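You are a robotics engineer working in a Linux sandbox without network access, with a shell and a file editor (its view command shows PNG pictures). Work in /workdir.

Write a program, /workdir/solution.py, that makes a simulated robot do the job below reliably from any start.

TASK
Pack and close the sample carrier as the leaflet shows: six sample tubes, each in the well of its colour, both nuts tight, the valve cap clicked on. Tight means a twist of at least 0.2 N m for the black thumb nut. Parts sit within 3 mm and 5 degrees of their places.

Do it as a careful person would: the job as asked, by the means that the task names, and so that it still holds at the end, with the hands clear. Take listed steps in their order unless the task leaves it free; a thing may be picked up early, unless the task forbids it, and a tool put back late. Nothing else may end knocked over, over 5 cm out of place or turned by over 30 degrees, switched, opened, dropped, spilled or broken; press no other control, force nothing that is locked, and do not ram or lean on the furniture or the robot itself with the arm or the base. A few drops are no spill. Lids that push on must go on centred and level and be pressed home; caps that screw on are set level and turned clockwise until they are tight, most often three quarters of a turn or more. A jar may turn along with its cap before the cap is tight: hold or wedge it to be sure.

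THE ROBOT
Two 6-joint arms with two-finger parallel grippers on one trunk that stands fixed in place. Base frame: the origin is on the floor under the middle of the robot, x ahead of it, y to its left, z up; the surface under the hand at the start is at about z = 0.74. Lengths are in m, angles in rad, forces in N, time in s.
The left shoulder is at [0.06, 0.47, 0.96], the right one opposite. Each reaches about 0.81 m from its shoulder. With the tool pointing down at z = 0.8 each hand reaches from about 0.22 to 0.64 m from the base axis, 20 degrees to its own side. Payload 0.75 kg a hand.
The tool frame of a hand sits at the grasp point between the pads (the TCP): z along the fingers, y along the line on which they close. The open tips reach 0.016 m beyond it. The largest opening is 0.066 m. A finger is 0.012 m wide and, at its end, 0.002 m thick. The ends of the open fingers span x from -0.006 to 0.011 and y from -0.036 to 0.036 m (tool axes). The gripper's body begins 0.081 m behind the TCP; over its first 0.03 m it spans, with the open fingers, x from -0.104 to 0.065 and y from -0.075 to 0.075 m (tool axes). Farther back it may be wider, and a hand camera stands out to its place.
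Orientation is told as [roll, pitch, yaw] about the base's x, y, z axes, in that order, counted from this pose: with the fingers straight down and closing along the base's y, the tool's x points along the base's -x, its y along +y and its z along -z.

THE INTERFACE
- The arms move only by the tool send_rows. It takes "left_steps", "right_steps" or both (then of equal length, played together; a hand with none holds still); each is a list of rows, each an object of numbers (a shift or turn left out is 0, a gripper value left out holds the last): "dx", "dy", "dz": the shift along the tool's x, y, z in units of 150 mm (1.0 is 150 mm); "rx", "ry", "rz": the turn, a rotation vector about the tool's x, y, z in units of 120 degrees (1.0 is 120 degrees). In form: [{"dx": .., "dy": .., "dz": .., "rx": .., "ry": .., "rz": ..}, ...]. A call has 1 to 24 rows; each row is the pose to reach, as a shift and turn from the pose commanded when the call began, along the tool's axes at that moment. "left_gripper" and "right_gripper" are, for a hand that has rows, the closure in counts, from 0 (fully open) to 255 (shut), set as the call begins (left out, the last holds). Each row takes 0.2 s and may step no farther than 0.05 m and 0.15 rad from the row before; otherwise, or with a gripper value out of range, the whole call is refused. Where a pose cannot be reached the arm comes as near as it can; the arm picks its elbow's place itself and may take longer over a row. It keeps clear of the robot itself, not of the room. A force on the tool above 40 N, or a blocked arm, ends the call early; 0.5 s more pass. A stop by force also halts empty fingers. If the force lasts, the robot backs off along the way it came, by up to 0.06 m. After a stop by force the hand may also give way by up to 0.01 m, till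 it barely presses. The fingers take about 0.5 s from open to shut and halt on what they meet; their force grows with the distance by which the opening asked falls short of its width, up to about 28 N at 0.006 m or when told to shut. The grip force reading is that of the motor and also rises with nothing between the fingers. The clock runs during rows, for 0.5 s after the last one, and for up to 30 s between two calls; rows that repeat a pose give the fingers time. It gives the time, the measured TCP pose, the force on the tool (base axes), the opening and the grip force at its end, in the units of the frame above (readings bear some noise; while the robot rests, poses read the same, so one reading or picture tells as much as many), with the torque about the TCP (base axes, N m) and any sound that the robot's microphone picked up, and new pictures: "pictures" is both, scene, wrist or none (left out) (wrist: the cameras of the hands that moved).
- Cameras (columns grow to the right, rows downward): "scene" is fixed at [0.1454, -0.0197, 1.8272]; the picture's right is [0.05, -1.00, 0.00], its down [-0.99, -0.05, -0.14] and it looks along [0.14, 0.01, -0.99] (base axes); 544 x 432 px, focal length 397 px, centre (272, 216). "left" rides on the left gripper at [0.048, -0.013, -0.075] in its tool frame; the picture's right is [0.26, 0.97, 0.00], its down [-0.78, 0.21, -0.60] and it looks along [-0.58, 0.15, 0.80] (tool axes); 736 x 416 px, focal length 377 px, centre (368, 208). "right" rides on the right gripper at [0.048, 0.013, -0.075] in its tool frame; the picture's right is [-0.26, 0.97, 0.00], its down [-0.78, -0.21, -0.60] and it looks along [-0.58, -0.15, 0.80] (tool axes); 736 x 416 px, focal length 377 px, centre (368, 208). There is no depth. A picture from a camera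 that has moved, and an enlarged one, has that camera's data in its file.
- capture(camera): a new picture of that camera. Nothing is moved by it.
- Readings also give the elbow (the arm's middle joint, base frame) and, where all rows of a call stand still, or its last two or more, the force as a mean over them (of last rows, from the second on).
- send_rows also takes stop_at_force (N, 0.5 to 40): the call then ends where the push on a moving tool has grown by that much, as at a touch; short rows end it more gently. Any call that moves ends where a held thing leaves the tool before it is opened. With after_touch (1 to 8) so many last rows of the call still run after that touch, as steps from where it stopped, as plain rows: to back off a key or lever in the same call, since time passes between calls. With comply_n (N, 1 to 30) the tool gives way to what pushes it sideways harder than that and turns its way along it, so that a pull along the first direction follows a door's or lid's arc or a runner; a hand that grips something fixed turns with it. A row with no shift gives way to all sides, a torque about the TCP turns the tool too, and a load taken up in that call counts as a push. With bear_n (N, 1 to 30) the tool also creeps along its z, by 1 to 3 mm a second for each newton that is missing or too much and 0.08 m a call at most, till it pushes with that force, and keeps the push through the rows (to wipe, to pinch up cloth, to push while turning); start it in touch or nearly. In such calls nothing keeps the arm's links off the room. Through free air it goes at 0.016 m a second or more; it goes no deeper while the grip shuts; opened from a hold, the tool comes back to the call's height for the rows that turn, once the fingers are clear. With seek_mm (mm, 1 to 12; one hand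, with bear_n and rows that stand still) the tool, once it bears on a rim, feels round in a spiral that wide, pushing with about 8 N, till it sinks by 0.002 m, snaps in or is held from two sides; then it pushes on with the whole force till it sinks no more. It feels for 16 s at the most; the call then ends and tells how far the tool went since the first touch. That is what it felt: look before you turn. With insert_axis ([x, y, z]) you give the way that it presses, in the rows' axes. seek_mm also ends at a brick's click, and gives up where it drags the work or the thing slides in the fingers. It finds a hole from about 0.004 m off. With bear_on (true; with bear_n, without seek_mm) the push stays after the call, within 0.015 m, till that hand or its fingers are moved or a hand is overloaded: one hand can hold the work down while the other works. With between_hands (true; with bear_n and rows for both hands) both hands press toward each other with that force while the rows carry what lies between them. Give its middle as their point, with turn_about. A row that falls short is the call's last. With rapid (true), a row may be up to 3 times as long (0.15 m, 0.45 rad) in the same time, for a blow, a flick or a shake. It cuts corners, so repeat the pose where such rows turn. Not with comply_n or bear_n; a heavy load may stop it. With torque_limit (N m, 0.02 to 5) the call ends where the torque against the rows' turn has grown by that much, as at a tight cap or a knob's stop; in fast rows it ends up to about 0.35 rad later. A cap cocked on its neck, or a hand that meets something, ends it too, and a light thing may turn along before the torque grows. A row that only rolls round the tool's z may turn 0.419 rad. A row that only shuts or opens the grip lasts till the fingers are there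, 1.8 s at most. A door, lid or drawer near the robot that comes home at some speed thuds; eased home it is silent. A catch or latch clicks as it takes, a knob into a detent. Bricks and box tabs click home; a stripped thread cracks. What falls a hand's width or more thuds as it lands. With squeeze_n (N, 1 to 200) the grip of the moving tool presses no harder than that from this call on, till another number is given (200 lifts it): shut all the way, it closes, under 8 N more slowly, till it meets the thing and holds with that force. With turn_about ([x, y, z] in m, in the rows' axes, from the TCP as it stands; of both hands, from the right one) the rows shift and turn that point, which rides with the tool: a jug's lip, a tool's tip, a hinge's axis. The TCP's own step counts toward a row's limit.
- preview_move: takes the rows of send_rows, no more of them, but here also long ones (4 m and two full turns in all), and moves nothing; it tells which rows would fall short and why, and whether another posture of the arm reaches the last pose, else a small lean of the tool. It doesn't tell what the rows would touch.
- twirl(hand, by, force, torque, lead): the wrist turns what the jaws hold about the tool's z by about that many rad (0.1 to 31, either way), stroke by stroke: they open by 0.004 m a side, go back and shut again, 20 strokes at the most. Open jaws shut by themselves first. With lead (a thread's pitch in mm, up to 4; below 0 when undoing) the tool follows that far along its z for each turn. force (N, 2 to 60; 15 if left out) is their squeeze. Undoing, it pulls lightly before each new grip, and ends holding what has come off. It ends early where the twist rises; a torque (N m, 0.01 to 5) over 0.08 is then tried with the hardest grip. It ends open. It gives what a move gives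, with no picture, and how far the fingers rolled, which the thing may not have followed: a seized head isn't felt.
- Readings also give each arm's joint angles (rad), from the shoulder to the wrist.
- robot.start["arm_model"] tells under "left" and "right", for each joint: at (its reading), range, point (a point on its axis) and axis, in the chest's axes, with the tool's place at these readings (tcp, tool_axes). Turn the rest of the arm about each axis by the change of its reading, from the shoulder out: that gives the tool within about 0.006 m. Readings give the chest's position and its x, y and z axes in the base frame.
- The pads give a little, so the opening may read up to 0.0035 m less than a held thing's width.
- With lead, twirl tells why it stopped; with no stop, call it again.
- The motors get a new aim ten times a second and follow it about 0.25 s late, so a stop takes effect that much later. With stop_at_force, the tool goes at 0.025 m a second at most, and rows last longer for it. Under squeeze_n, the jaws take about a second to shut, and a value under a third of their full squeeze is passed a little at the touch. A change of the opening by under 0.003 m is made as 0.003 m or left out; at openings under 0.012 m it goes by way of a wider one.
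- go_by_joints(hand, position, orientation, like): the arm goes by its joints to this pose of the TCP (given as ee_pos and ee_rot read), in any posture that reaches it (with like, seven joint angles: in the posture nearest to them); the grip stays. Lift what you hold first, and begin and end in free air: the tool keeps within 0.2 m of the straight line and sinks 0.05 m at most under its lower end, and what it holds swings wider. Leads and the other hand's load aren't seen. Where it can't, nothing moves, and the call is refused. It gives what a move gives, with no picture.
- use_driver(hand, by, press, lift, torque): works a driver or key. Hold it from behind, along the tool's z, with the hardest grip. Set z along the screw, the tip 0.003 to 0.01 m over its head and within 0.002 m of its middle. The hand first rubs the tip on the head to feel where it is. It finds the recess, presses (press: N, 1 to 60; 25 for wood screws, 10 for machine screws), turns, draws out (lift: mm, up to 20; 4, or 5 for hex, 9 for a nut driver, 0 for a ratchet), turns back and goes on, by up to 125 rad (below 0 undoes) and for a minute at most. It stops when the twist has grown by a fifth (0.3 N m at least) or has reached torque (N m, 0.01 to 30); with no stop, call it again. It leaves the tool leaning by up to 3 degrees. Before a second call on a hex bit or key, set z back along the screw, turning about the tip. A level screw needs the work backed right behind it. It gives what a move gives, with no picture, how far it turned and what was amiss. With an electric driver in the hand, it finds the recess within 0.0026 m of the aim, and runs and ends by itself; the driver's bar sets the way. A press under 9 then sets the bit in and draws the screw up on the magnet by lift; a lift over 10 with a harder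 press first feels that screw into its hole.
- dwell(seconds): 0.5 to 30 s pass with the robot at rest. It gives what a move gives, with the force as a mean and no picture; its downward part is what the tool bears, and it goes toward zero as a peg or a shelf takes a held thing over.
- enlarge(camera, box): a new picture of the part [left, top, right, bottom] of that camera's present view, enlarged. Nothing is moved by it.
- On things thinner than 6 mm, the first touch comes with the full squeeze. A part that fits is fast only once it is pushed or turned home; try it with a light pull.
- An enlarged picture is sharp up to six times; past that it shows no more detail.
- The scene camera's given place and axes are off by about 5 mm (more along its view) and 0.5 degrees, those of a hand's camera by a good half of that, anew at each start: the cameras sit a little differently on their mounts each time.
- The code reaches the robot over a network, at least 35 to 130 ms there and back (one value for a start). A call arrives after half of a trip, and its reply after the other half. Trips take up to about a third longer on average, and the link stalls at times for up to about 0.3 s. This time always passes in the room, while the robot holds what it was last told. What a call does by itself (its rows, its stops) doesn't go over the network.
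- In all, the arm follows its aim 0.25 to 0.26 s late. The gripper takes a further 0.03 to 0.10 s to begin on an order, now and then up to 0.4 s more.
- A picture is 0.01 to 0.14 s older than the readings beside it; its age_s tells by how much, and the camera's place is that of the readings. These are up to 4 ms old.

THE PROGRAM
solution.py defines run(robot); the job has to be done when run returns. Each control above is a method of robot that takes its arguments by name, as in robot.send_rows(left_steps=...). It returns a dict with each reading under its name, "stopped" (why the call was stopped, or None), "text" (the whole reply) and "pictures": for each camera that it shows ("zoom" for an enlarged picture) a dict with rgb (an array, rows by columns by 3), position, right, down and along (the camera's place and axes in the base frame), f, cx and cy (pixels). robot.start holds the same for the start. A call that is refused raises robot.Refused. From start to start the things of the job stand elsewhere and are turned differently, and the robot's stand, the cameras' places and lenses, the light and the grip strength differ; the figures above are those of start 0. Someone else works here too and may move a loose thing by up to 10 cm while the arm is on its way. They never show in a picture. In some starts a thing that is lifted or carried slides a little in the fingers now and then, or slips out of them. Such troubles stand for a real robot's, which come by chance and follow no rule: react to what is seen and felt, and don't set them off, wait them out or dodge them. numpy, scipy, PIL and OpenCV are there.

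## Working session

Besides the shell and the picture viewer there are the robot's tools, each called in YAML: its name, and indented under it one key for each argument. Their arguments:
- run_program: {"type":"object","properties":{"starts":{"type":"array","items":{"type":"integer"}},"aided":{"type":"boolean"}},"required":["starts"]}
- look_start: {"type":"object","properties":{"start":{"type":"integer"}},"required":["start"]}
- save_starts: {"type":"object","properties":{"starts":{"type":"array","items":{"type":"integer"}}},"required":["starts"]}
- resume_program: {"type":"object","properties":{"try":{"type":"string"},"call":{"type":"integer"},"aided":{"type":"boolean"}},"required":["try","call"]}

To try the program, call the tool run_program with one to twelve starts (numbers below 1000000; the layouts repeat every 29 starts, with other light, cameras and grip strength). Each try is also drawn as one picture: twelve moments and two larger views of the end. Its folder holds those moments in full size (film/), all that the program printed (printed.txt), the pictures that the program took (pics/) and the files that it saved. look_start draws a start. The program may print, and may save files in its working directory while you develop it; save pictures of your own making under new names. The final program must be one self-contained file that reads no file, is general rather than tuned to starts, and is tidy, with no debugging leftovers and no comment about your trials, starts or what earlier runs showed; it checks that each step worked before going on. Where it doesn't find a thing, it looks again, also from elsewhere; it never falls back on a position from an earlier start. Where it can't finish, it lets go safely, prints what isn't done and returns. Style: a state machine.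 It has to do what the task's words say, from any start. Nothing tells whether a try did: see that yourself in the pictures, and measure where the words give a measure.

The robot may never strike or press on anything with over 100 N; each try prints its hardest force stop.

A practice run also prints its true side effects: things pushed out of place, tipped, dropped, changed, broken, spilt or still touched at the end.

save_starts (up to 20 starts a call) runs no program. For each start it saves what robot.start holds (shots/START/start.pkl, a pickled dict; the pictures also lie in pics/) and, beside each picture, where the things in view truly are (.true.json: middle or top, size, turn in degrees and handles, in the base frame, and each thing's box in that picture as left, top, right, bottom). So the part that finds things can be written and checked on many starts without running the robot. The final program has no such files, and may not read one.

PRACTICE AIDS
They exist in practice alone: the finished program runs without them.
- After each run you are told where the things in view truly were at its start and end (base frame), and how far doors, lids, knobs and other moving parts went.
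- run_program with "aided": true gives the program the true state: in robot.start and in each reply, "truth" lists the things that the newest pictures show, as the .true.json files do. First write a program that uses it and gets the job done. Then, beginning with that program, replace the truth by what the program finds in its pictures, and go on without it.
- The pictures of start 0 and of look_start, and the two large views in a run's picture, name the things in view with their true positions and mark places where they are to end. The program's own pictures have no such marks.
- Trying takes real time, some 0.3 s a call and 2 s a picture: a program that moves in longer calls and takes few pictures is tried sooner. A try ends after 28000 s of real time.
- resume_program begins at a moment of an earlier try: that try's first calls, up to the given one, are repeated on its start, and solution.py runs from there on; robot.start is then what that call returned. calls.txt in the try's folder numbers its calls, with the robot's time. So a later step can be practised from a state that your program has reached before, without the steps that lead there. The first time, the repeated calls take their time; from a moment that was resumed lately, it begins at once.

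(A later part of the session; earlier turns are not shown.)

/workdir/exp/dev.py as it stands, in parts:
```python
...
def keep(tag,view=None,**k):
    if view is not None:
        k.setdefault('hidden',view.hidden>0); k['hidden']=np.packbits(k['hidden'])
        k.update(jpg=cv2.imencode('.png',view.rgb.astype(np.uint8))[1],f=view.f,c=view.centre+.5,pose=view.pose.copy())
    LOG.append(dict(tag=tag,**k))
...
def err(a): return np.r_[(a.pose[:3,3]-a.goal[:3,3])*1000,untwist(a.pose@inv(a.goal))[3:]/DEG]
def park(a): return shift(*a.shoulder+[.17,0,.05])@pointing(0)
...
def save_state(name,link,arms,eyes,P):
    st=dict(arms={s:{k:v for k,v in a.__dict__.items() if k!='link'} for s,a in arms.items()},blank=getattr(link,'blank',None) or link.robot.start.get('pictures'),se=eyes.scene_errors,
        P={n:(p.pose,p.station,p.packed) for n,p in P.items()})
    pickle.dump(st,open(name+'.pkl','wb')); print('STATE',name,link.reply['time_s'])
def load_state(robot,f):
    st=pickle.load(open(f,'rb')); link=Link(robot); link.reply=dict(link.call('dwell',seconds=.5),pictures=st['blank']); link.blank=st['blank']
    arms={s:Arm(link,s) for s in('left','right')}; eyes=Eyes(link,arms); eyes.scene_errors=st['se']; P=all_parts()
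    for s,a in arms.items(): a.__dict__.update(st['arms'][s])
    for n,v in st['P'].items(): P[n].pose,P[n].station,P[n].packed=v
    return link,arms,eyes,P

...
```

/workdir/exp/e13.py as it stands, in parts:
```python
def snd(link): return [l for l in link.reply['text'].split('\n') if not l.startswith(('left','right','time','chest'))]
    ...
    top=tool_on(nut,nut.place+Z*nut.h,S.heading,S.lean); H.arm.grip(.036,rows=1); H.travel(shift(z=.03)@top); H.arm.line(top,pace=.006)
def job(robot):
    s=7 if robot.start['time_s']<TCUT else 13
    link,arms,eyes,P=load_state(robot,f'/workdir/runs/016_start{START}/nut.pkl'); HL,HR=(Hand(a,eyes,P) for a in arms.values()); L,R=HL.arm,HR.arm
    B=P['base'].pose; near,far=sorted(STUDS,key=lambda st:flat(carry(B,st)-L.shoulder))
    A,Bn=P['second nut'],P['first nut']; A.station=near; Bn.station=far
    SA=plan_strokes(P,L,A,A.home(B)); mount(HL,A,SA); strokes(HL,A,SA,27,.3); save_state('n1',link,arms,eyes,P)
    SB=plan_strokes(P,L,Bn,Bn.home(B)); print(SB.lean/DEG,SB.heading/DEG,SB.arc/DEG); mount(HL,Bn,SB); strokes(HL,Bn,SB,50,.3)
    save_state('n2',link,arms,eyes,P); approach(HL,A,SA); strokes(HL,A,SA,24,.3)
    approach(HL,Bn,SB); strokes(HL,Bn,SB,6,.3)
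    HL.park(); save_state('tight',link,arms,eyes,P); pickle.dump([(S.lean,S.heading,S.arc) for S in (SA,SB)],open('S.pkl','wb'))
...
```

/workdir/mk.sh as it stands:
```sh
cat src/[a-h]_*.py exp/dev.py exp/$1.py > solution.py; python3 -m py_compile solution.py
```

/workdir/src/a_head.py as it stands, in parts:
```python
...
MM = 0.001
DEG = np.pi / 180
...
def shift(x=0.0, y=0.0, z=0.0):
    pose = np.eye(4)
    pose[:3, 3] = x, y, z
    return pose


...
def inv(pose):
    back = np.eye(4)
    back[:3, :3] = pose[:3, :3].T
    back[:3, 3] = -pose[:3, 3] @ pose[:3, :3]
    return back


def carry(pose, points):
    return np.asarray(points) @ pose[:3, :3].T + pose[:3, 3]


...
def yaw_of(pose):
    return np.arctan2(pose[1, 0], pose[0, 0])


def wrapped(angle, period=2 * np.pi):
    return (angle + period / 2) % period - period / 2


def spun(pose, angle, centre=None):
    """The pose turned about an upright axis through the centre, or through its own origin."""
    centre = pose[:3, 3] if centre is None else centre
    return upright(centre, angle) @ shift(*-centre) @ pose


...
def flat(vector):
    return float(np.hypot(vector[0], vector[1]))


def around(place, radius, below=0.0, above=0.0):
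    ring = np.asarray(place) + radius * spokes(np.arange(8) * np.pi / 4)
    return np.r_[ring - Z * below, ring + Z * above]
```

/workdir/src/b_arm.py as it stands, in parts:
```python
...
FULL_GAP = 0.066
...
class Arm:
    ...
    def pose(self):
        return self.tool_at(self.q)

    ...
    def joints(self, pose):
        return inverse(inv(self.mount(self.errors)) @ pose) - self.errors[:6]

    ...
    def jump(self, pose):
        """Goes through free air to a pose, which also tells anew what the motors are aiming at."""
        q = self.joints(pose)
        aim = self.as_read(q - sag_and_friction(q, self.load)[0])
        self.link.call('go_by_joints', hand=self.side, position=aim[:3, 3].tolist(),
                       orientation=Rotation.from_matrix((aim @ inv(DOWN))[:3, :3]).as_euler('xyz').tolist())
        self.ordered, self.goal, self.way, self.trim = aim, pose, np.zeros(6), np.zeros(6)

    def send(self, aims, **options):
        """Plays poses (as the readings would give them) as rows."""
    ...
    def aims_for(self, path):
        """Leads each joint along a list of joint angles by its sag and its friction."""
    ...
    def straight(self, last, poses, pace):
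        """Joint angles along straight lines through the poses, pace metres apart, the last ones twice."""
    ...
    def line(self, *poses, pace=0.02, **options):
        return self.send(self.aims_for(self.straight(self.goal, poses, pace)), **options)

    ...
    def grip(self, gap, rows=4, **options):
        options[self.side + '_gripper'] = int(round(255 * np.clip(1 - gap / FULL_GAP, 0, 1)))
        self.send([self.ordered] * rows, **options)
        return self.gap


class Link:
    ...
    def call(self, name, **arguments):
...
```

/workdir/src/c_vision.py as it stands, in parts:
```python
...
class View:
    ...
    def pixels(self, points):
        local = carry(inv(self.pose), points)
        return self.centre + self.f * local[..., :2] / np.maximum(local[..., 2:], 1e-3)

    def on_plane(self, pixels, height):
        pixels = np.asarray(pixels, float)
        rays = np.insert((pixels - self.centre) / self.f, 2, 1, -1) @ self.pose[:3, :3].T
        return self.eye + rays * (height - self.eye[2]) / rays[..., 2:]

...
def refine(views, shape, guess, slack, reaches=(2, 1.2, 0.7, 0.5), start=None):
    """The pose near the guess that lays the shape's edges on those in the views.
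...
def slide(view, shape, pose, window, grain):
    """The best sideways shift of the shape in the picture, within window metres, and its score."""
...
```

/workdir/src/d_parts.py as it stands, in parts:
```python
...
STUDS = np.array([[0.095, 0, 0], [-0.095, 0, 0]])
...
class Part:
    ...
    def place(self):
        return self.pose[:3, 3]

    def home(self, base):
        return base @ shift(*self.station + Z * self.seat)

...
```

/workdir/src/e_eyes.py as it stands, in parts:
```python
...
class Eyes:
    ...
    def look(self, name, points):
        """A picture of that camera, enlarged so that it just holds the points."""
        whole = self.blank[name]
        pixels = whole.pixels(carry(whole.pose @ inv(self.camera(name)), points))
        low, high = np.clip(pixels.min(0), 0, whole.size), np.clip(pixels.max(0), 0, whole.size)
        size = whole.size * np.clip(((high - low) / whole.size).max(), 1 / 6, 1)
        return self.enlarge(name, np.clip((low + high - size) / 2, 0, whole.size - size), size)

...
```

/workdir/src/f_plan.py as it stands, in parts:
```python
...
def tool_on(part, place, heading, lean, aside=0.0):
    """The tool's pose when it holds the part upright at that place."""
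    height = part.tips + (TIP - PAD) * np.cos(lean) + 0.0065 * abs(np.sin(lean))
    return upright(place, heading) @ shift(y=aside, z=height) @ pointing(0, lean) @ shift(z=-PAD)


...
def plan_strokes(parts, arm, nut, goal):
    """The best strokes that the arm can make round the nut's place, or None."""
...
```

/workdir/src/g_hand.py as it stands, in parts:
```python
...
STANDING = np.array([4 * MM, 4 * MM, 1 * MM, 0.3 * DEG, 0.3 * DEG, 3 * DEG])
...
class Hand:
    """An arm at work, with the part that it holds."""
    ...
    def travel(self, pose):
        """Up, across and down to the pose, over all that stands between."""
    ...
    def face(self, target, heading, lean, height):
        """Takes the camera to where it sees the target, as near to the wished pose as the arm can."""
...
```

```bash
cd /workdir; cat runs/021_start7/printed.txt | cut -c1-200 | sed -n 8,52p; cd exp; python3 show.py 021_start7 "tag in('stud','nut')" 3 12; grep -n "" ../runs/021_start7/calls.txt | awk '$2>1215 && $2<1300' | head -40
```

```text
  gap 23.9 [-1.73  0.66 -0.78 -0.1   0.22  0.36]
  lifted [-0.3  -1.25 -0.08 -0.16 -0.34 -0.24]
  hold [-0.58 -0.   -0.09 -0.12 -0.1   0.  ] 0.93 38
  carrier [ 0.87  0.79 -0.1  -0.17  0.13  0.51] 0.74948907 82
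  stud [-0.44  0.35 -0.   -0.    0.   -0.  ] 0.5898341 21
   settle [-0.13 -0.49 -0.66] [-3.16  1.97 -1.37  6.25 -0.34 -1.28]
   settle [ 0.53 -0.42  0.48] [ 0.86  1.34 -4.5  -2.76  4.77  0.72]
   settle [-0.4  -0.67 -0.39] [-1.23 -0.72  3.56 -2.76 -5.76 -4.28]
   settle [-0.1   0.7  -0.91] [ 2.04  1.17  1.98 -2.74 -2.51  3.72]
  on [-0.17  0.29  5.6 ] [-3.2, 2.1, 11.1]
0  off 0.9 z 0.4 turn 60 0.11 [-7.7, 2.4, 3.6] 0.0243 []
6  off 0.2 z -0.6 turn 60 0.07 [-8.2, 1.6, 1.8] 0.0243 []
12  off 0.8 z -0.4 turn 61 0.07 [-7.6, 2.5, 1.8] 0.0243 []
18  off 0.7 z -0.3 turn 60 0.14 [-9.9, 1.7, 3.0] 0.0243 []
24  off 0.1 z 0.2 turn 60 0.14 [-8.8, 2.7, 2.4] 0.0243 []
  TRUTH [('carrier base', [0.453, 0.164, 0.759], 0), ('carrier bell', [0.453, 0.163, 0.821], 0), ('black thumb nut', [0.586, 0.209, 0.747], 0), ('black thumb nut', [0.453, 0.259, 0.777], 0), ('sample 
STATE n1 894.7
5.0 114.14535433176405 55.0
2.36209924532956 29.99999999999999
  locate first nut [ 1.09  0.53  0.05 -0.04 -0.03  0.  ] 1.0 60
  locate first nut [-0.07  0.33  0.59 -0.08  0.06 -0.  ] 0.96 60
  at grasp [ 1.43  2.12 -0.81  0.16 -0.19  0.25]
   settle [-1.33 -2.7  -1.6 ] [-5.2   4.18 -2.88  0.75  0.53  2.41]
   settle [-1.15 -1.66 -0.03] [-3.2   3.31 -9.2   9.7  12.78 -5.59]
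   settle [ 2.23 -0.74  3.11] [ 0.08 -4.63  0.59 -6.28 -6.92  2.41]
   settle [-1.26 -0.03 -1.16] [-0.34 -1.03  7.43 -6.36 -5.14  4.41]
  gap 23.9 [-1.04 -0.28 -1.36 -0.18  0.05  0.07]
  lifted [-1.92  0.33 -1.14  0.23  0.41 -0.12]
  hold [-0.07 -0.28 -0.16 -1.11  0.34  0.01] 0.88 37
  carrier [-1.98 -2.08 -0.86  0.19  0.35  1.19] 0.6321626 68
  stud [-0.59  0.29  0.01 -0.   -0.   -0.  ] 0.657526 46
   settle [-0.89  3.23 -2.58] [ 1.83  2.57  3.63 -1.7   5.58  6.22]
   settle [-0.83 -3.57 -0.77] [-5.28  3.56 -2.94  4.14 -6.51 -7.78]
   settle [-0.1  -1.52  0.78] [-1.17  1.09 -5.55 -2.69  2.22 -1.78]
   settle [-0.48  0.12 -1.91] [ 0.35  5.49 -5.29 -4.88  4.2   3.22]
  on [ 0.03 -2.18  8.15] [-3.6, 3.3, 9.3]
  hold [-0.07 -0.28 -0.16 -0.21  0.17  0.  ] 0.86 37
  carrier [-1.97 -2.1  -0.55  0.2   0.29  1.16] 0.644016 69
  stud [-0.52  0.27  0.01 -0.   -0.   -0.  ] 0.5696047 46
   settle [-1.31 -0.91 -1.21] [-3.76  6.74 -8.72 -0.7   9.55  4.4 ]
   settle [ 1.08 -0.72  0.54] [ 0.85 -1.98  2.79  3.28 -7.99 -6.6 ]
   settle [-0.48  1.56 -2.92] [ 2.23  2.07  5.2  -2.91 -4.34 -2.6 ]
   settle [ 0.41 -0.31  1.47] [-0.13 -4.23  3.87  3.09 -4.04 -4.6 ]
  on [-0.73 -0.46  5.83] [-2.5, 1.9, 6.0]
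0  off 0.1 z 0.4 turn 55 0.09 [8.0, -8.3, -1.4] 0.0251 []
7
587:587 1216.3 s send_rows
588:588 1220.5 s send_rows
589:589 1223.5 s send_rows
590:590 1227.7 s send_rows
591:591 1230.5 s send_rows
592:592 1235.1 s send_rows
593:593 1237.9 s send_rows
594:594 1241.8 s send_rows
595:595 1244.6 s send_rows
596:596 1248.0 s send_rows
597:597 1251.0 s send_rows
598:598 1254.4 s send_rows
599:599 1257.4 s send_rows
600:600 1260.8 s send_rows
601:601 1263.8 s send_rows
602:602 1267.2 s send_rows
603:603 1270.2 s send_rows
604:604 1273.6 s send_rows
605:605 1276.6 s send_rows
606:606 1280.0 s send_rows
607:607 1283.0 s send_rows
608:608 1286.5 s send_rows
609:609 1289.5 s send_rows
610:610 1291.3 s send_rows
611:611 1291.4 s enlarge
612:612 1291.5 s capture
613:613 1292.8 s send_rows
614:614 1294.4 s send_rows
615:615 1299.0 s send_rows
```

View /workdir/v/a.png

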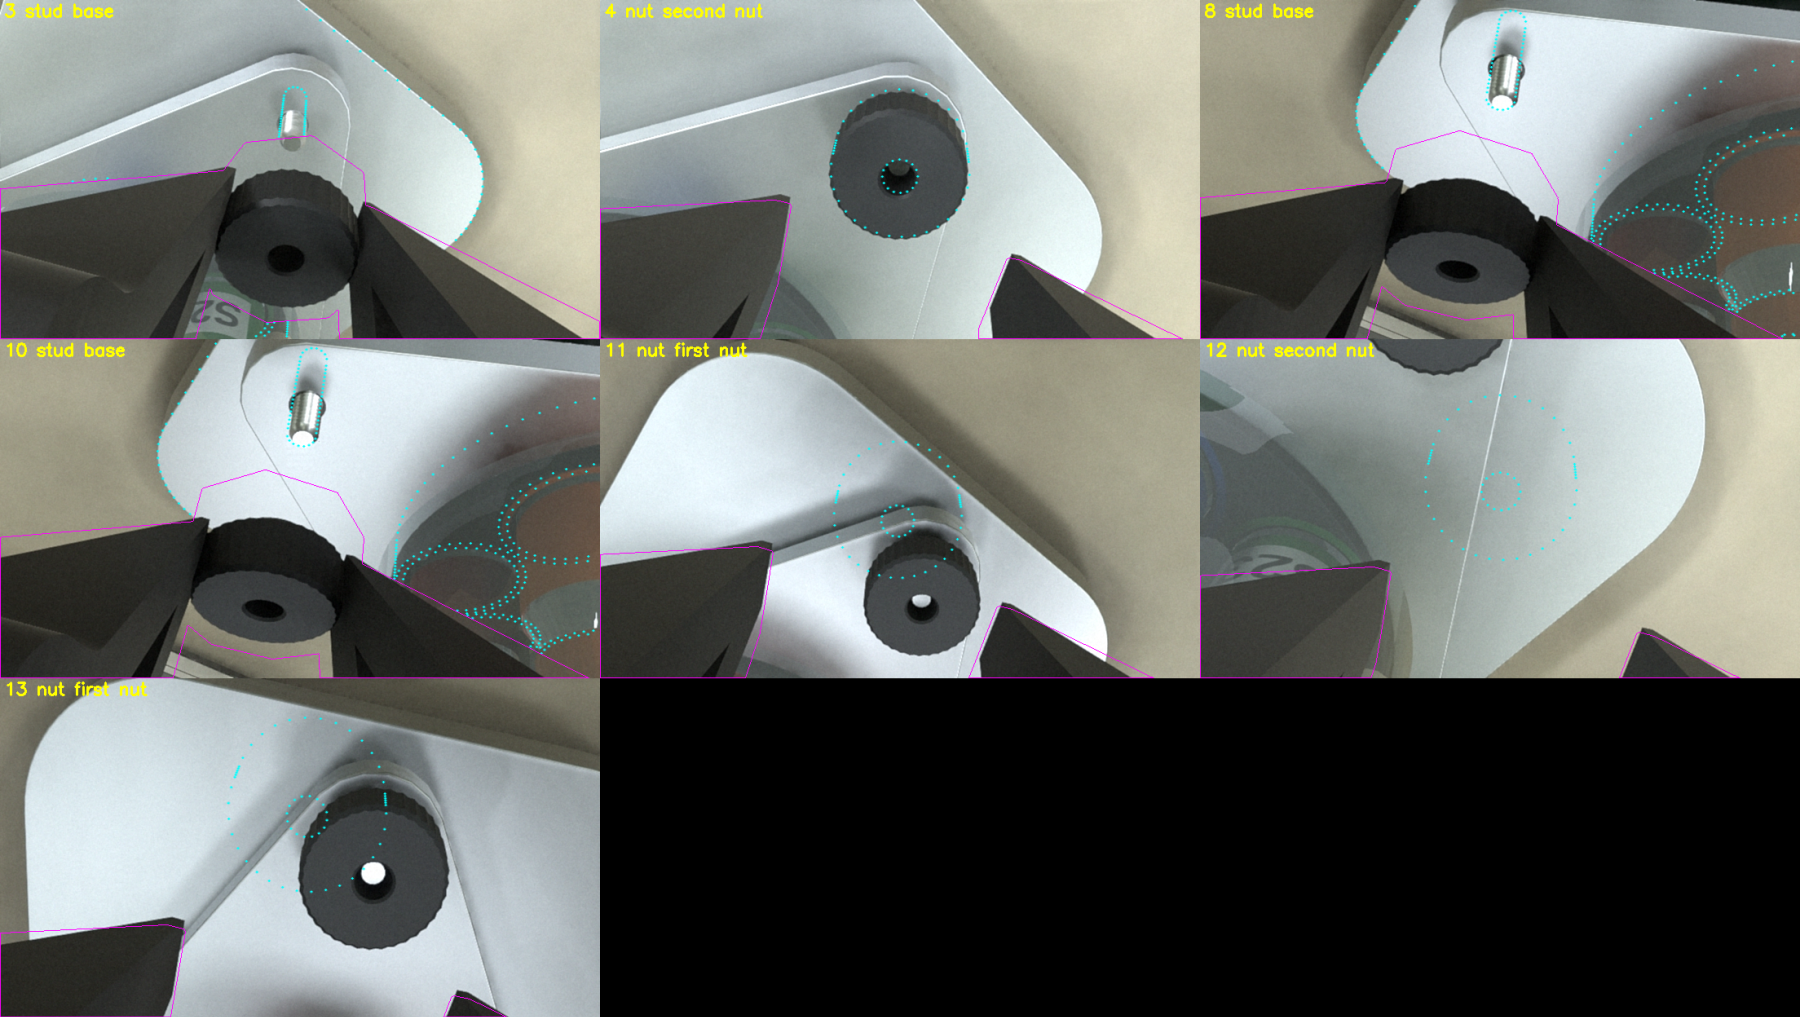

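```bash
cd /workdir; python3 - <<'E'
s=open('exp/e13.py').read()
s=s[:s.index('def job(robot)')]
s+='''
def resync(a,rise=.03):
    a.link.call('send_rows',**{a.side+'_steps':[{}]*3+[dict(zip(('dx','dy','dz'),(a.pose[2,:3]*rise*k/.15).tolist())) for k in (.3,.6,1,1)],a.side+'_gripper':int(255*(1-.036/.066))})
    p=a.pose; a.jump(p); print('  resync',err(a))
def see_nut(H,nut):
    v=H.eyes.look(H.arm.side,around(nut.place,.03,.005,.02)); g=shift(z=nut.h)@nut.pose
    p=slide(v,nut.shape,g,.01,.7*MM)[1]; p=shift(*v.on_plane(v.pixels(carry(p,Z*.01)),g[2,3]+.01)-Z*.01)
    f=refine([v],nut.shape,p,STANDING); keep('nut',v,name=nut.name,fit=f.pose); print('  nut',(f.pose-g)[:3,3]*1000,f.support); nut.pose[:2,3]=f.pose[:2,3]
def truth(link,cam): print('  TRUTH',[(t['name'][-5:],t['centre'],t['yaw'],t['tilt']) for t in link.call('capture',camera=cam)['truth'] if 'nut' in t['name'] or 'carrier b' in t['name']],link.reply['time_s'])
def probe(H,nut,S,n):
    a=H.arm; link=a.link
    for k in range(n):
        c=nut.place.copy(); top=tool_on(nut,c+Z*(nut.h-.001),S.heading,S.lean); a.line(top,pace=.006); a.grip(0,rows=4); out=[]
        for s in np.linspace(0,1,7)[1:]:
            a.line(spun(top,-S.arc*s,c)); tq=link.reply[a.side+'_ft_torque'][2]
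            out.append('%.0f:%.2f'%(wrapped(yaw_of(top@inv(a.pose)))/DEG,tq)+''.join(snd(link)))
        print(k,out,a.gap,link.reply[a.side+'_gripper_force']); a.grip(.036,rows=3); a.line(*[spun(top,-S.arc*s,c) for s in (.75,.5,.25,0)])
    a.line(shift(z=.03)@a.goal); truth(link,a.side)
def job(robot):
    link,arms,eyes,P=load_state(robot,f'/workdir/runs/021_start7/n1.pkl'); HL,HR=(Hand(a,eyes,P) for a in arms.values()); L,R=HL.arm,HR.arm
    B=P['base'].pose; near,far=sorted(STUDS,key=lambda st:flat(carry(B,st)-L.shoulder))
    A,Bn=P['second nut'],P['first nut']; A.station=near; Bn.station=far; A.h=.001; Bn.h=-.0005
    Bn.pose=Bn.home(B); SA=plan_strokes(P,L,A,A.home(B)); SB=plan_strokes(P,L,Bn,Bn.home(B))
    resync(L); see_nut(HL,Bn); truth(link,'left'); probe(HL,Bn,SB,4)
    HL.travel(shift(z=.03)@tool_on(A,A.place,SA.heading,SA.lean)); see_nut(HL,A); probe(HL,A,SA,4)
    HL.park(); save_state('tight',link,arms,eyes,P)
'''
open('exp/e14.py','w').write(s)
E
sh mk.sh e14
```

```text
(no output)
```

resume_program:
  try: "021_start7"
  call: 593
  aided: true

```text
start 7: the program ran to its end; ended at 1377 s after 96 calls; force stops 0; side effects: none; picture: runs/022_start7/film.png
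truly, at the start (base frame, m): carrier base middle [0.455, 0.162, 0.759], turned -91.0 degrees; gasket ring middle [0.304, 0.37, 0.753], turned -72.0 degrees; desiccant cartridge middle [0.314, 0.046, 0.782], turned 43.0 degrees; keeper disc middle [0.329, -0.078, 0.75], turned 10.0 degrees; carrier bell middle [0.502, 0.466, 0.801], turned -72.0 degrees; red sample tube middle [0.267, 0.141, 0.771], turned 61.0 degrees; yellow sample tube middle [0.568, -0.262, 0.771], turned 41.0 degrees; green sample tube middle [0.581, -0.104, 0.771], turned 173.0 degrees; blue sample tube middle [0.553, 0.012, 0.771], turned 2.0 degrees; white sample tube middle [0.323, -0.168, 0.771], turned -4.0 degrees; orange sample tube middle [0.586, 0.146, 0.771], turned 177.0 degrees; black thumb nut middle [0.586, 0.209, 0.747], turned 39.0 degrees; black thumb nut middle [0.319, 0.182, 0.747], turned 170.0 degrees; valve cap middle [0.248, 0.205, 0.748], turned 6.0 degrees; purple sample tube middle [0.459, -0.181, 0.775], turned -61.0 degrees; sample holder middle [0.485, -0.115, 0.749], turned -90.0 degrees
truly, at the end (base frame, m): carrier base middle [0.455, 0.165, 0.759], turned -90.0 degrees; desiccant cartridge middle [0.454, 0.165, 0.799], turned 74.0 degrees; keeper disc middle [0.454, 0.165, 0.829], turned 42.0 degrees; carrier bell middle [0.455, 0.164, 0.822], turned -89.0 degrees; yellow sample tube middle [0.49, 0.165, 0.788], turned 42.0 degrees; green sample tube middle [0.471, 0.196, 0.788], turned -136.0 degrees; blue sample tube middle [0.437, 0.196, 0.788], turned 43.0 degrees; white sample tube middle [0.419, 0.165, 0.788], turned 108.0 degrees; black thumb nut middle [0.454, 0.26, 0.777], turned -87.0 degrees; valve cap middle [0.248, 0.205, 0.748], turned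 6.0 degrees; gasket rest middle [0.302, 0.371, 0.745], turned -75.0 degrees; purple sample tube middle [0.459, -0.181, 0.775], turned -61.0 degrees
  resync [ 0.99 -1.08  0.69 -0.31 -0.3  -0.01]
  nut [ 2.89  2.21 -0.03] 0.8293965
  TRUTH [(' base', [0.455, 0.164, 0.759], -89.0, 0), (' bell', [0.455, 0.163, 0.822], -89.0, 1), ('b nut', [0.457, 0.069, 0.776], -13.0, 0), ('b nut', [0.453, 0.259, 0.777], -67.0, 0)] 1244.5
0 ['9:0.26', '18:0.08', '27:0.36', '36:0.36', '45:0.28', '54:0.41'] 0.0243 25.1
1 ['9:0.30', '18:0.35', '28:0.20', '37:0.33', '47:-0.01stopped in row 3 (left hand): the held thing left the tool; the commanded pose is now the measured one', '55:0.07'] 0.0 19.6
2 ['9:0.04', '19:0.06', '27:0.08', '37:0.09', '46:0.06', '55:0.03'] 0.0 20.0
3 ['9:0.10', '19:0.06', '28:0.08', '37:0.05', '46:0.11', '55:0.11'] 0.0 19.6
  TRUTH [(' base', [0.454, 0.165, 0.759], -89.0, 0), (' bell', [0.454, 0.164, 0.822], -89.0, 1), ('b nut', [0.455, 0.07, 0.776], -41.0, 0), ('b nut', [0.453, 0.26, 0.777], -60.0, 0)] 1300.9
  nut [-0.71  1.13  0.54] 0.9168208
0 ['10:0.04', '20:0.15', '30:0.21', '39:0.23', '50:0.26', '60:0.26'] 0.0236 25.0
1 ['10:0.02', '20:0.03', '30:0.10', '40:0.07', '50:0.02', '60:0.12'] 0.0 19.9
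2 ['10:0.07', '20:0.03', '30:0.05', '40:0.02', '50:0.12', '60:0.10'] 0.0 19.4
3 ['10:0.03', '20:0.02', '30:0.12', '40:0.03', '50:0.09', '60:0.08'] 0.0 19.6
  TRUTH [(' base', [0.455, 0.165, 0.759], -90.0, 0), (' bell', [0.455, 0.164, 0.822], -89.0, 1), ('b nut', [0.455, 0.07, 0.776], -31.0, 0), ('b nut', [0.454, 0.26, 0.777], -87.0, 0)] 1372.0
STATE tight 1376.8
```

```bash
cd /workdir; python3 - <<'E'
s=open('exp/e14.py').read()
s=s[:s.index('def probe(')]
s+='''
def probe(H,nut,S,depths,W,grip=True):
    a=H.arm; link=a.link
    for k,(dz,load) in enumerate(depths):
        c=nut.place.copy(); top=tool_on(nut,c+Z*(nut.h+dz),S.heading,S.lean); a.load=load; a.line(top,pace=.006)
        if load or k: a.grip(0,rows=4)
        out=[]; W('a%d'%k); bad=None
        for s in np.linspace(0,1,7)[1:]:
            bad=a.line(spun(top,-S.arc*s,c)); tq=link.reply[a.side+'_ft_torque'][2]
            out.append('%.1f:%.2f z%.1f'%(wrapped(yaw_of(top@inv(a.pose)))/DEG-s*S.arc/DEG,tq,(a.pose[2,3]-top[2,3])*1000))
            if bad: break
        W('b%d'%k); print(k,bad,out,a.gap,link.reply[a.side+'_gripper_force']); a.load=0
        if bad: resync(a)
        else: a.grip(.036,rows=3); a.line(shift(z=.03)@a.goal)
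        a.line(shift(z=.03)@top); see_nut(H,nut); truth(link,a.side)
def job(robot):
    link,arms,eyes,P=load_state(robot,f'/workdir/runs/021_start7/n1.pkl'); HL,HR=(Hand(a,eyes,P) for a in arms.values()); L,R=HL.arm,HR.arm
    B=P['base'].pose; near,far=sorted(STUDS,key=lambda st:flat(carry(B,st)-L.shoulder))
    A,Bn=P['second nut'],P['first nut']; A.station=near; Bn.station=far; A.h=.001; Bn.h=-.0005
    Bn.pose=Bn.home(B); SA=plan_strokes(P,L,A,A.home(B)); SB=plan_strokes(P,L,Bn,Bn.home(B))
    resync(L); see_nut(HL,Bn); truth(link,'left')
    HR.arm.grip(FULL_GAP,rows=1); HR.face(Bn.place,50*DEG,50*DEG,.86)
    def W(t): keep('w '+t,eyes.look('right',around(Bn.place,.025,.01,.03)))
    probe(HL,Bn,SB,[(-.001,0),(-.004,0),(-.004,-.5),(-.004,-.5)],W)
    HL.travel(shift(z=.03)@tool_on(A,A.place,SA.heading,SA.lean)); see_nut(HL,A); probe(HL,A,SA,[(-.001,0),(-.004,0),(-.004,-.5),(-.004,-.5)],lambda t:0)
    HL.park(); HR.park(); save_state('tight',link,arms,eyes,P)
'''
open('exp/e15.py','w').write(s)
E
sh mk.sh e15
```

```text
(no output)
```

resume_program:
  try: "021_start7"
  call: 593
  aided: true

```text
start 7: the program ran to its end; ended at 1399 s after 127 calls; force stops 0; side effects: none; picture: runs/023_start7/film.png
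truly, at the start (base frame, m): carrier base middle [0.455, 0.162, 0.759], turned -91.0 degrees; gasket ring middle [0.304, 0.37, 0.753], turned -72.0 degrees; desiccant cartridge middle [0.314, 0.046, 0.782], turned 43.0 degrees; keeper disc middle [0.329, -0.078, 0.75], turned 10.0 degrees; carrier bell middle [0.502, 0.466, 0.801], turned -72.0 degrees; red sample tube middle [0.267, 0.141, 0.771], turned 61.0 degrees; yellow sample tube middle [0.568, -0.262, 0.771], turned 41.0 degrees; green sample tube middle [0.581, -0.104, 0.771], turned 173.0 degrees; blue sample tube middle [0.553, 0.012, 0.771], turned 2.0 degrees; white sample tube middle [0.323, -0.168, 0.771], turned -4.0 degrees; orange sample tube middle [0.586, 0.146, 0.771], turned 177.0 degrees; black thumb nut middle [0.586, 0.209, 0.747], turned 39.0 degrees; black thumb nut middle [0.319, 0.182, 0.747], turned 170.0 degrees; valve cap middle [0.248, 0.205, 0.748], turned 6.0 degrees; purple sample tube middle [0.459, -0.181, 0.775], turned -61.0 degrees; sample holder middle [0.485, -0.115, 0.749], turned -90.0 degrees
truly, at the end (base frame, m): carrier base middle [0.454, 0.164, 0.759], turned -88.0 degrees; desiccant cartridge middle [0.453, 0.163, 0.799], turned 75.0 degrees; keeper disc middle [0.453, 0.163, 0.829], turned 44.0 degrees; carrier bell middle [0.454, 0.163, 0.822], turned -88.0 degrees; yellow sample tube middle [0.489, 0.165, 0.788], turned 44.0 degrees; green sample tube middle [0.47, 0.195, 0.788], turned -135.0 degrees; blue sample tube middle [0.435, 0.194, 0.788], turned 45.0 degrees; white sample tube middle [0.419, 0.163, 0.788], turned 109.0 degrees; black thumb nut middle [0.45, 0.259, 0.777], turned 174.0 degrees; valve cap middle [0.248, 0.205, 0.748], turned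 6.0 degrees; gasket rest middle [0.302, 0.371, 0.745], turned -75.0 degrees; purple sample tube middle [0.459, -0.181, 0.775], turned -61.0 degrees
822], -89.0, 1), ('b nut', [0.457, 0.069, 0.776], -13.0, 0), ('b nut', [0.453, 0.259, 0.777], -67.0, 0)] 1264.7
1 None ['-0.3:0.17 z0.2', '-0.1:0.17 z0.2', '-0.3:0.26 z0.1', '-0.5:0.36 z0.3', '-0.8:0.38 z0.2', '-0.5:0.33 z0.1'] 0.0247 24.6
  nut [ 0.19 -0.12 -0.17] 0.85824883
  TRUTH [(' base', [0.455, 0.164, 0.759], -89.0, 0), (' bell', [0.455, 0.163, 0.822], -89.0, 1), ('b nut', [0.457, 0.069, 0.776], -35.0, 0), ('b nut', [0.453, 0.259, 0.777], -61.0, 0)] 1280.7
2 None ['-0.1:0.14 z-0.2', '-0.2:0.10 z-0.3', '-0.1:0.15 z-0.1', '-0.7:0.21 z-0.2', '-0.4:0.19 z-0.2', '-0.4:0.23 z-0.1'] 0.0243 25.0
  nut [0.33 0.25 0.11] 0.86205
  TRUTH [(' base', [0.455, 0.164, 0.759], -89.0, 0), (' bell', [0.455, 0.163, 0.822], -89.0, 1), ('b nut', [0.457, 0.069, 0.775], -80.0, 0), ('b nut', [0.453, 0.259, 0.777], -51.0, 0)] 1297.6
3 None ['-0.2:0.17 z-0.2', '-0.2:0.17 z-0.2', '-0.1:0.18 z-0.3', '-0.3:0.22 z-0.3', '-0.2:0.23 z-0.4', '-0.7:0.36 z-0.1'] 0.0243 24.5
  nut [-0.28 -0.1  -0.11] 0.831825
  TRUTH [(' base', [0.455, 0.164, 0.759], -89.0, 0), (' bell', [0.455, 0.163, 0.822], -89.0, 1), ('b nut', [0.457, 0.069, 0.775], -113.0, 0), ('b nut', [0.453, 0.259, 0.778], -47.0, 0)] 1314.0
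  nut [-0.51  0.22  0.6 ] 0.92315537
0 None ['-0.2:0.02 z1.3', '-0.1:0.06 z1.3', '-0.2:0.02 z0.9', '0.0:0.01 z1.1', '-0.1:0.05 z0.6', '-0.1:0.10 z0.8'] 0.0365 0.0
  nut [-0.05  0.02  0.4 ] 0.91437364
  TRUTH [(' base', [0.455, 0.164, 0.759], -89.0, 0), (' bell', [0.455, 0.163, 0.822], -89.0, 1), ('b nut', [0.453, 0.259, 0.778], -47.0, 0)] 1339.9
1 None ['-0.1:0.17 z0.4', '-0.1:-0.04 z0.6', '-0.7:0.19 z0.3', '-0.5:0.15 z0.4', '-0.8:0.23 z0.5', '-0.9:0.27 z0.6'] 0.0239 25.0
  nut [-0.6  -0.2   0.41] 0.8901513
  TRUTH [(' base', [0.455, 0.164, 0.759], -89.0, 0), (' bell', [0.455, 0.163, 0.822], -89.0, 1), ('b nut', [0.452, 0.259, 0.777], -81.0, 0)] 1356.7
2 None ['-0.3:0.11 z0.0', '-0.0:0.07 z-0.2', '-0.3:0.15 z0.0', '-0.3:0.14 z-0.0', '-0.3:0.13 z0.0', '-0.6:0.22 z-0.0'] 0.0251 25.0
  nut [-1.34 -0.19  0.45] 0.9149049
  TRUTH [(' base', [0.454, 0.164, 0.759], -88.0, 0), (' bell', [0.454, 0.163, 0.822], -88.0, 1), ('b nut', [0.451, 0.259, 0.777], -130.0, 0)] 1372.9
3 None ['-0.1:0.01 z0.2', '-0.4:-0.03 z0.1', '-0.2:0.18 z-0.1', '-0.6:0.12 z-0.1', '-0.5:0.14 z-0.1', '-0.3:0.16 z-0.1'] 0.0239 25.8
  nut [-0.9  -0.13  0.11] 0.8899899
  TRUTH [(' base', [0.454, 0.164, 0.759], -88.0, 0), (' bell', [0.454, 0.163, 0.822], -88.0, 0), ('b nut', [0.45, 0.259, 0.777], 174.0, 0)] 1388.7
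STATE tight 1399.2
```

```bash
cd /workdir; cat runs/023_start7/printed.txt | cut -c1-220 | head -12; cd exp; python3 show.py 023_start7 "tag[0]=='w'" 3 9
```

```text
  resync [ 0.55 -0.73 -0.61 -0.22 -0.21 -0.02]
  nut [ 2.85  2.14 -0.  ] 0.8225469
  TRUTH [(' base', [0.455, 0.164, 0.759], -89.0, 0), (' bell', [0.455, 0.163, 0.822], -89.0, 1), ('b nut', [0.457, 0.069, 0.776], -13.0, 0), ('b nut', [0.453, 0.259, 0.777], -67.0, 0)] 1244.6
0 None ['0.4:0.03 z-0.0', '0.3:0.02 z0.5', '0.2:0.11 z0.7', '-0.0:0.06 z-0.0', '0.1:0.12 z0.4', '0.1:0.08 z0.5'] 0.0369 0.0
  nut [-0.11  0.1   0.04] 0.87092793
  TRUTH [(' base', [0.455, 0.164, 0.759], -89.0, 0), (' bell', [0.455, 0.163, 0.822], -89.0, 1), ('b nut', [0.457, 0.069, 0.776], -13.0, 0), ('b nut', [0.453, 0.259, 0.777], -67.0, 0)] 1264.7
1 None ['-0.3:0.17 z0.2', '-0.1:0.17 z0.2', '-0.3:0.26 z0.1', '-0.5:0.36 z0.3', '-0.8:0.38 z0.2', '-0.5:0.33 z0.1'] 0.0247 24.6
  nut [ 0.19 -0.12 -0.17] 0.85824883
  TRUTH [(' base', [0.455, 0.164, 0.759], -89.0, 0), (' bell', [0.455, 0.163, 0.822], -89.0, 1), ('b nut', [0.457, 0.069, 0.776], -35.0, 0), ('b nut', [0.453, 0.259, 0.777], -61.0, 0)] 1280.7
2 None ['-0.1:0.14 z-0.2', '-0.2:0.10 z-0.3', '-0.1:0.15 z-0.1', '-0.7:0.21 z-0.2', '-0.4:0.19 z-0.2', '-0.4:0.23 z-0.1'] 0.0243 25.0
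  nut [0.33 0.25 0.11] 0.86205
  TRUTH [(' base', [0.455, 0.164, 0.759], -89.0, 0), (' bell', [0.455, 0.163, 0.822], -89.0, 1), ('b nut', [0.457, 0.069, 0.775], -80.0, 0), ('b nut', [0.453, 0.259, 0.777], -51.0, 0)] 1297.6
8
```

View /workdir/v/a.png

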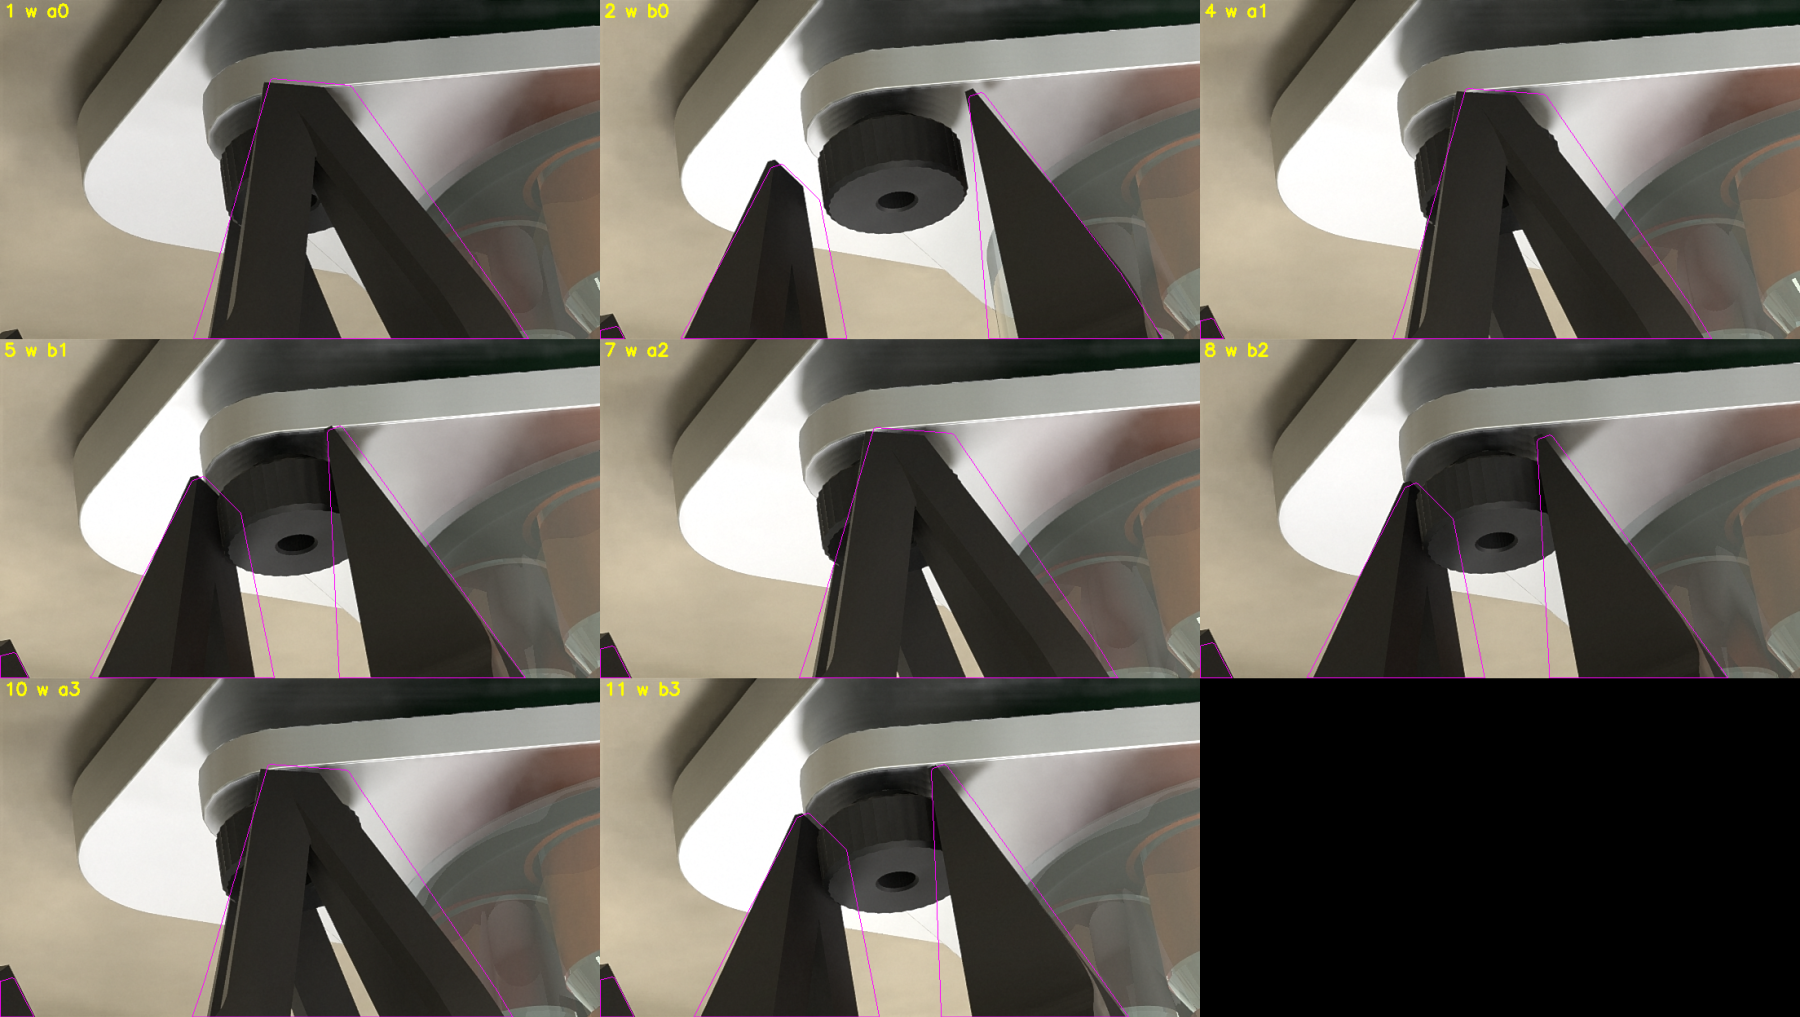

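```bash
cd /workdir; python3 - <<'E'
s=open('exp/e14.py').read()
s=s[:s.index('def probe(')]
s+='''
def T(link):
    t=link.call('capture',camera='right')['truth']
    return ' '.join('%s z%.0f y%.0f'%(x['name'][-3:],x['centre'][2]*1000,x['yaw']) for x in t if 'nut' in x['name'] or 'bell' in x['name'])
def probe(H,nut,S,n):
    a=H.arm; link=a.link; g=a.side+'_gripper'
    H.travel(shift(z=.03)@tool_on(nut,nut.place,S.heading,S.lean)); see_nut(H,nut)
    for k in range(n):
        c=nut.place.copy(); top=tool_on(nut,c+Z*(nut.h-.003),S.heading,S.lean)
        if k==0: a.line(top,pace=.006)
        path=[a.joints(top)]*3+a.straight(top,[spun(top,-S.arc*s,c) for s in np.linspace(0,1,9)[1:]],.01)
        bad=a.send(a.aims_for(path),**{g:255})
        off=carry(inv(a.pose),c+Z*(nut.h+.008))[1]; nut.pose[:2,3]-=.5*off*a.pose[:2,1]*(a.gap>.02)
        print(k,bad or '','lag %.1f tq %.2f z %.1f off %.1f gap %.1f'%(S.arc/DEG-wrapped(yaw_of(top@inv(a.pose)))/DEG,link.reply[a.side+'_ft_torque'][2],(a.pose[2,3]-top[2,3])*1000,off*1000,a.gap*1000),snd(link),T(link))
        if bad: resync(a); a.line(shift(z=.03)@top); a.line(top,pace=.006); continue
        a.send(a.aims_for([a.joints(a.goal)]*2+a.straight(a.goal,[spun(top,-S.arc*s,c) for s in (.75,.5,.25,0)],.01)),**{g:int(255*(1-.035/.066))})
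    a.line(shift(z=.03)@a.goal)
def job(robot):
    link,arms,eyes,P=load_state(robot,f'/workdir/runs/023_start7/tight.pkl'); HL,HR=(Hand(a,eyes,P) for a in arms.values()); L,R=HL.arm,HR.arm
    B=P['base'].pose; A,Bn=P['second nut'],P['first nut']; A.h=.001; Bn.h=-.0005
    SA=plan_strokes(P,L,A,A.home(B)); SB=plan_strokes(P,L,Bn,Bn.home(B))
    HR.arm.grip(FULL_GAP,rows=1); HR.face(B[:3,3]+[-.03,0,0],35*DEG,25*DEG,1.0); print(T(link)); keep('w',eyes.look('right',around(B[:3,3],.13,0,.1)))
    probe(HL,A,SA,10); probe(HL,Bn,SB,6); probe(HL,A,SA,4); HL.park(); print(T(link))
    link.call('dwell',seconds=30); print(T(link)); HR.park(); save_state('tight',link,arms,eyes,P)
'''
open('exp/e16.py','w').write(s)
E
sh mk.sh e16; tail -1 runs/023_start7/calls.txt
```

```text
720 1399.2 s send_rows
```

resume_program:
  try: "023_start7"
  call: 720
  aided: true

```text
start 7: the program ran to its end; ended at 1658 s after 93 calls; force stops 0; side effects: none; picture: runs/024_start7/film.png
truly, at the start (base frame, m): carrier base middle [0.455, 0.162, 0.759], turned -91.0 degrees; gasket ring middle [0.304, 0.37, 0.753], turned -72.0 degrees; desiccant cartridge middle [0.314, 0.046, 0.782], turned 43.0 degrees; keeper disc middle [0.329, -0.078, 0.75], turned 10.0 degrees; carrier bell middle [0.502, 0.466, 0.801], turned -72.0 degrees; red sample tube middle [0.267, 0.141, 0.771], turned 61.0 degrees; yellow sample tube middle [0.568, -0.262, 0.771], turned 41.0 degrees; green sample tube middle [0.581, -0.104, 0.771], turned 173.0 degrees; blue sample tube middle [0.553, 0.012, 0.771], turned 2.0 degrees; white sample tube middle [0.323, -0.168, 0.771], turned -4.0 degrees; orange sample tube middle [0.586, 0.146, 0.771], turned 177.0 degrees; black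 thumb nut middle [0.586, 0.209, 0.747], turned 39.0 degrees; black thumb nut middle [0.319, 0.182, 0.747], turned 170.0 degrees; valve cap middle [0.248, 0.205, 0.748], turned 6.0 degrees; purple sample tube middle [0.459, -0.181, 0.775], turned -61.0 degrees; sample holder middle [0.485, -0.115, 0.749], turned -90.0 degrees
truly, at the end (base frame, m): carrier base middle [0.449, 0.166, 0.759], turned -87.0 degrees; desiccant cartridge middle [0.449, 0.166, 0.799], turned 76.0 degrees; keeper disc middle [0.449, 0.166, 0.828], turned 45.0 degrees; carrier bell middle [0.45, 0.166, 0.822], turned -87.0 degrees; red sample tube middle [0.468, 0.137, 0.788], turned 85.0 degrees; yellow sample tube middle [0.484, 0.168, 0.788], turned 45.0 degrees; green sample tube middle [0.465, 0.197, 0.788], turned -134.0 degrees; blue sample tube middle [0.43, 0.196, 0.788], turned 46.0 degrees; white sample tube middle [0.415, 0.165, 0.788], turned 110.0 degrees; orange sample tube middle [0.434, 0.135, 0.788], turned 169.0 degrees; black thumb nut middle [0.454, 0.072, 0.776], turned -106.0 degrees; black thumb nut middle [0.444, 0.261, 0.776], turned -69.0 degrees; valve cap middle [0.248, 0.205, 0.748], turned 6.0 degrees; gasket rest middle [0.302, 0.371, 0.745], turned -75.0 degrees; purple sample tube middle [0.459, -0.181, 0.775], turned -61.0 degrees
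ell z822 y-88 nut z776 y-107 nut z777 y174
  nut [ 0.02 -0.08  0.01] 0.90603626
0  lag 0.7 tq 0.20 z 1.1 off 0.9 gap 24.3 [] ell z822 y-88 nut z776 y-106 nut z777 y141
1  lag 0.6 tq 0.23 z 0.8 off 0.9 gap 24.3 [] ell z822 y-88 nut z776 y-106 nut z777 y114
2  lag 0.7 tq 0.22 z 2.1 off 1.3 gap 23.6 [] ell z822 y-87 nut z776 y-106 nut z777 y89
3  lag 0.6 tq 0.24 z 0.9 off 0.8 gap 24.3 [] ell z822 y-87 nut z776 y-106 nut z777 y79
4  lag 0.4 tq 0.16 z 1.5 off 0.9 gap 24.7 [] ell z822 y-87 nut z776 y-103 nut z777 y36
5  lag 0.3 tq 0.15 z 0.6 off 0.3 gap 24.3 [] ell z822 y-87 nut z776 y-103 nut z777 y-6
6  lag 0.3 tq 0.22 z 1.2 off 1.2 gap 24.3 [] ell z822 y-87 nut z776 y-102 nut z777 y-42
7  lag 0.5 tq 0.23 z 1.0 off 1.2 gap 25.1 [] ell z822 y-87 nut z776 y-102 nut z776 y-71
8  lag 0.6 tq 0.24 z 0.7 off 0.8 gap 23.6 [] ell z822 y-87 nut z776 y-101 nut z776 y-92
9  lag 0.8 tq 0.36 z 1.3 off 0.5 gap 24.7 [] ell z822 y-87 nut z776 y-101 nut z776 y-111
  nut [-0.19  1.12  0.22] 0.8864403
0  lag -1.1 tq 0.04 z 0.6 off -2.8 gap 18.6 [] ell z822 y-88 nut z776 y-102 nut z776 y-106
1 stopped in row 13 (left hand): the held thing left the tool; the commanded pose is now the measured one lag -1.7 tq 0.01 z 0.6 off -5.3 gap 0.0 ['stopped in row 13 (left hand): the held thing left the tool; the commanded pose is now the measured one'] ell z822 y-88 nut z776 y-102 nut z776 y-100
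  resync [ 0.73 -0.84  0.43 -0.25 -0.21 -0.02]
2  lag -1.1 tq 0.00 z -1.0 off -3.3 gap 19.8 [] ell z822 y-88 nut z776 y-106 nut z776 y-94
3  lag -1.2 tq 0.09 z -0.5 off -3.0 gap 18.6 [] ell z822 y-88 nut z776 y-105 nut z776 y-88
4  lag -1.3 tq 0.04 z -0.4 off -2.9 gap 19.0 [] ell z822 y-88 nut z776 y-105 nut z776 y-78
5  lag -1.1 tq 0.08 z -1.0 off -2.5 gap 20.1 [] ell z822 y-87 nut z776 y-107 nut z777 y-65
  nut [-0.71  0.21 -0.51] 0.8544361
0  lag 0.7 tq 0.01 z -1.1 off 0.0 gap 21.3 [] ell z822 y-87 nut z776 y-107 nut z776 y-75
1  lag 0.9 tq 0.09 z 0.0 off 0.2 gap 20.5 [] ell z822 y-87 nut z776 y-107 nut z776 y-71
2  lag 1.0 tq 0.11 z 0.4 off 0.3 gap 21.3 [] ell z822 y-87 nut z776 y-107 nut z776 y-70
3  lag 0.5 tq 0.32 z -0.2 off 0.8 gap 25.1 [] ell z822 y-87 nut z776 y-106 nut z776 y-69
ell z822 y-87 nut z776 y-106 nut z776 y-69
ell z822 y-87 nut z776 y-106 nut z776 y-69
STATE tight 1657.6
```

```bash
cd /workdir; cat runs/024_start7/printed.txt | cut -c1-220 | head -14
```

```text
ell z822 y-88 nut z776 y-107 nut z777 y174
  nut [ 0.02 -0.08  0.01] 0.90603626
0  lag 0.7 tq 0.20 z 1.1 off 0.9 gap 24.3 [] ell z822 y-88 nut z776 y-106 nut z777 y141
1  lag 0.6 tq 0.23 z 0.8 off 0.9 gap 24.3 [] ell z822 y-88 nut z776 y-106 nut z777 y114
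2  lag 0.7 tq 0.22 z 2.1 off 1.3 gap 23.6 [] ell z822 y-87 nut z776 y-106 nut z777 y89
3  lag 0.6 tq 0.24 z 0.9 off 0.8 gap 24.3 [] ell z822 y-87 nut z776 y-106 nut z777 y79
4  lag 0.4 tq 0.16 z 1.5 off 0.9 gap 24.7 [] ell z822 y-87 nut z776 y-103 nut z777 y36
5  lag 0.3 tq 0.15 z 0.6 off 0.3 gap 24.3 [] ell z822 y-87 nut z776 y-103 nut z777 y-6
6  lag 0.3 tq 0.22 z 1.2 off 1.2 gap 24.3 [] ell z822 y-87 nut z776 y-102 nut z777 y-42
7  lag 0.5 tq 0.23 z 1.0 off 1.2 gap 25.1 [] ell z822 y-87 nut z776 y-102 nut z776 y-71
8  lag 0.6 tq 0.24 z 0.7 off 0.8 gap 23.6 [] ell z822 y-87 nut z776 y-101 nut z776 y-92
9  lag 0.8 tq 0.36 z 1.3 off 0.5 gap 24.7 [] ell z822 y-87 nut z776 y-101 nut z776 y-111
  nut [-0.19  1.12  0.22] 0.8864403
0  lag -1.1 tq 0.04 z 0.6 off -2.8 gap 18.6 [] ell z822 y-88 nut z776 y-102 nut z776 y-106
```

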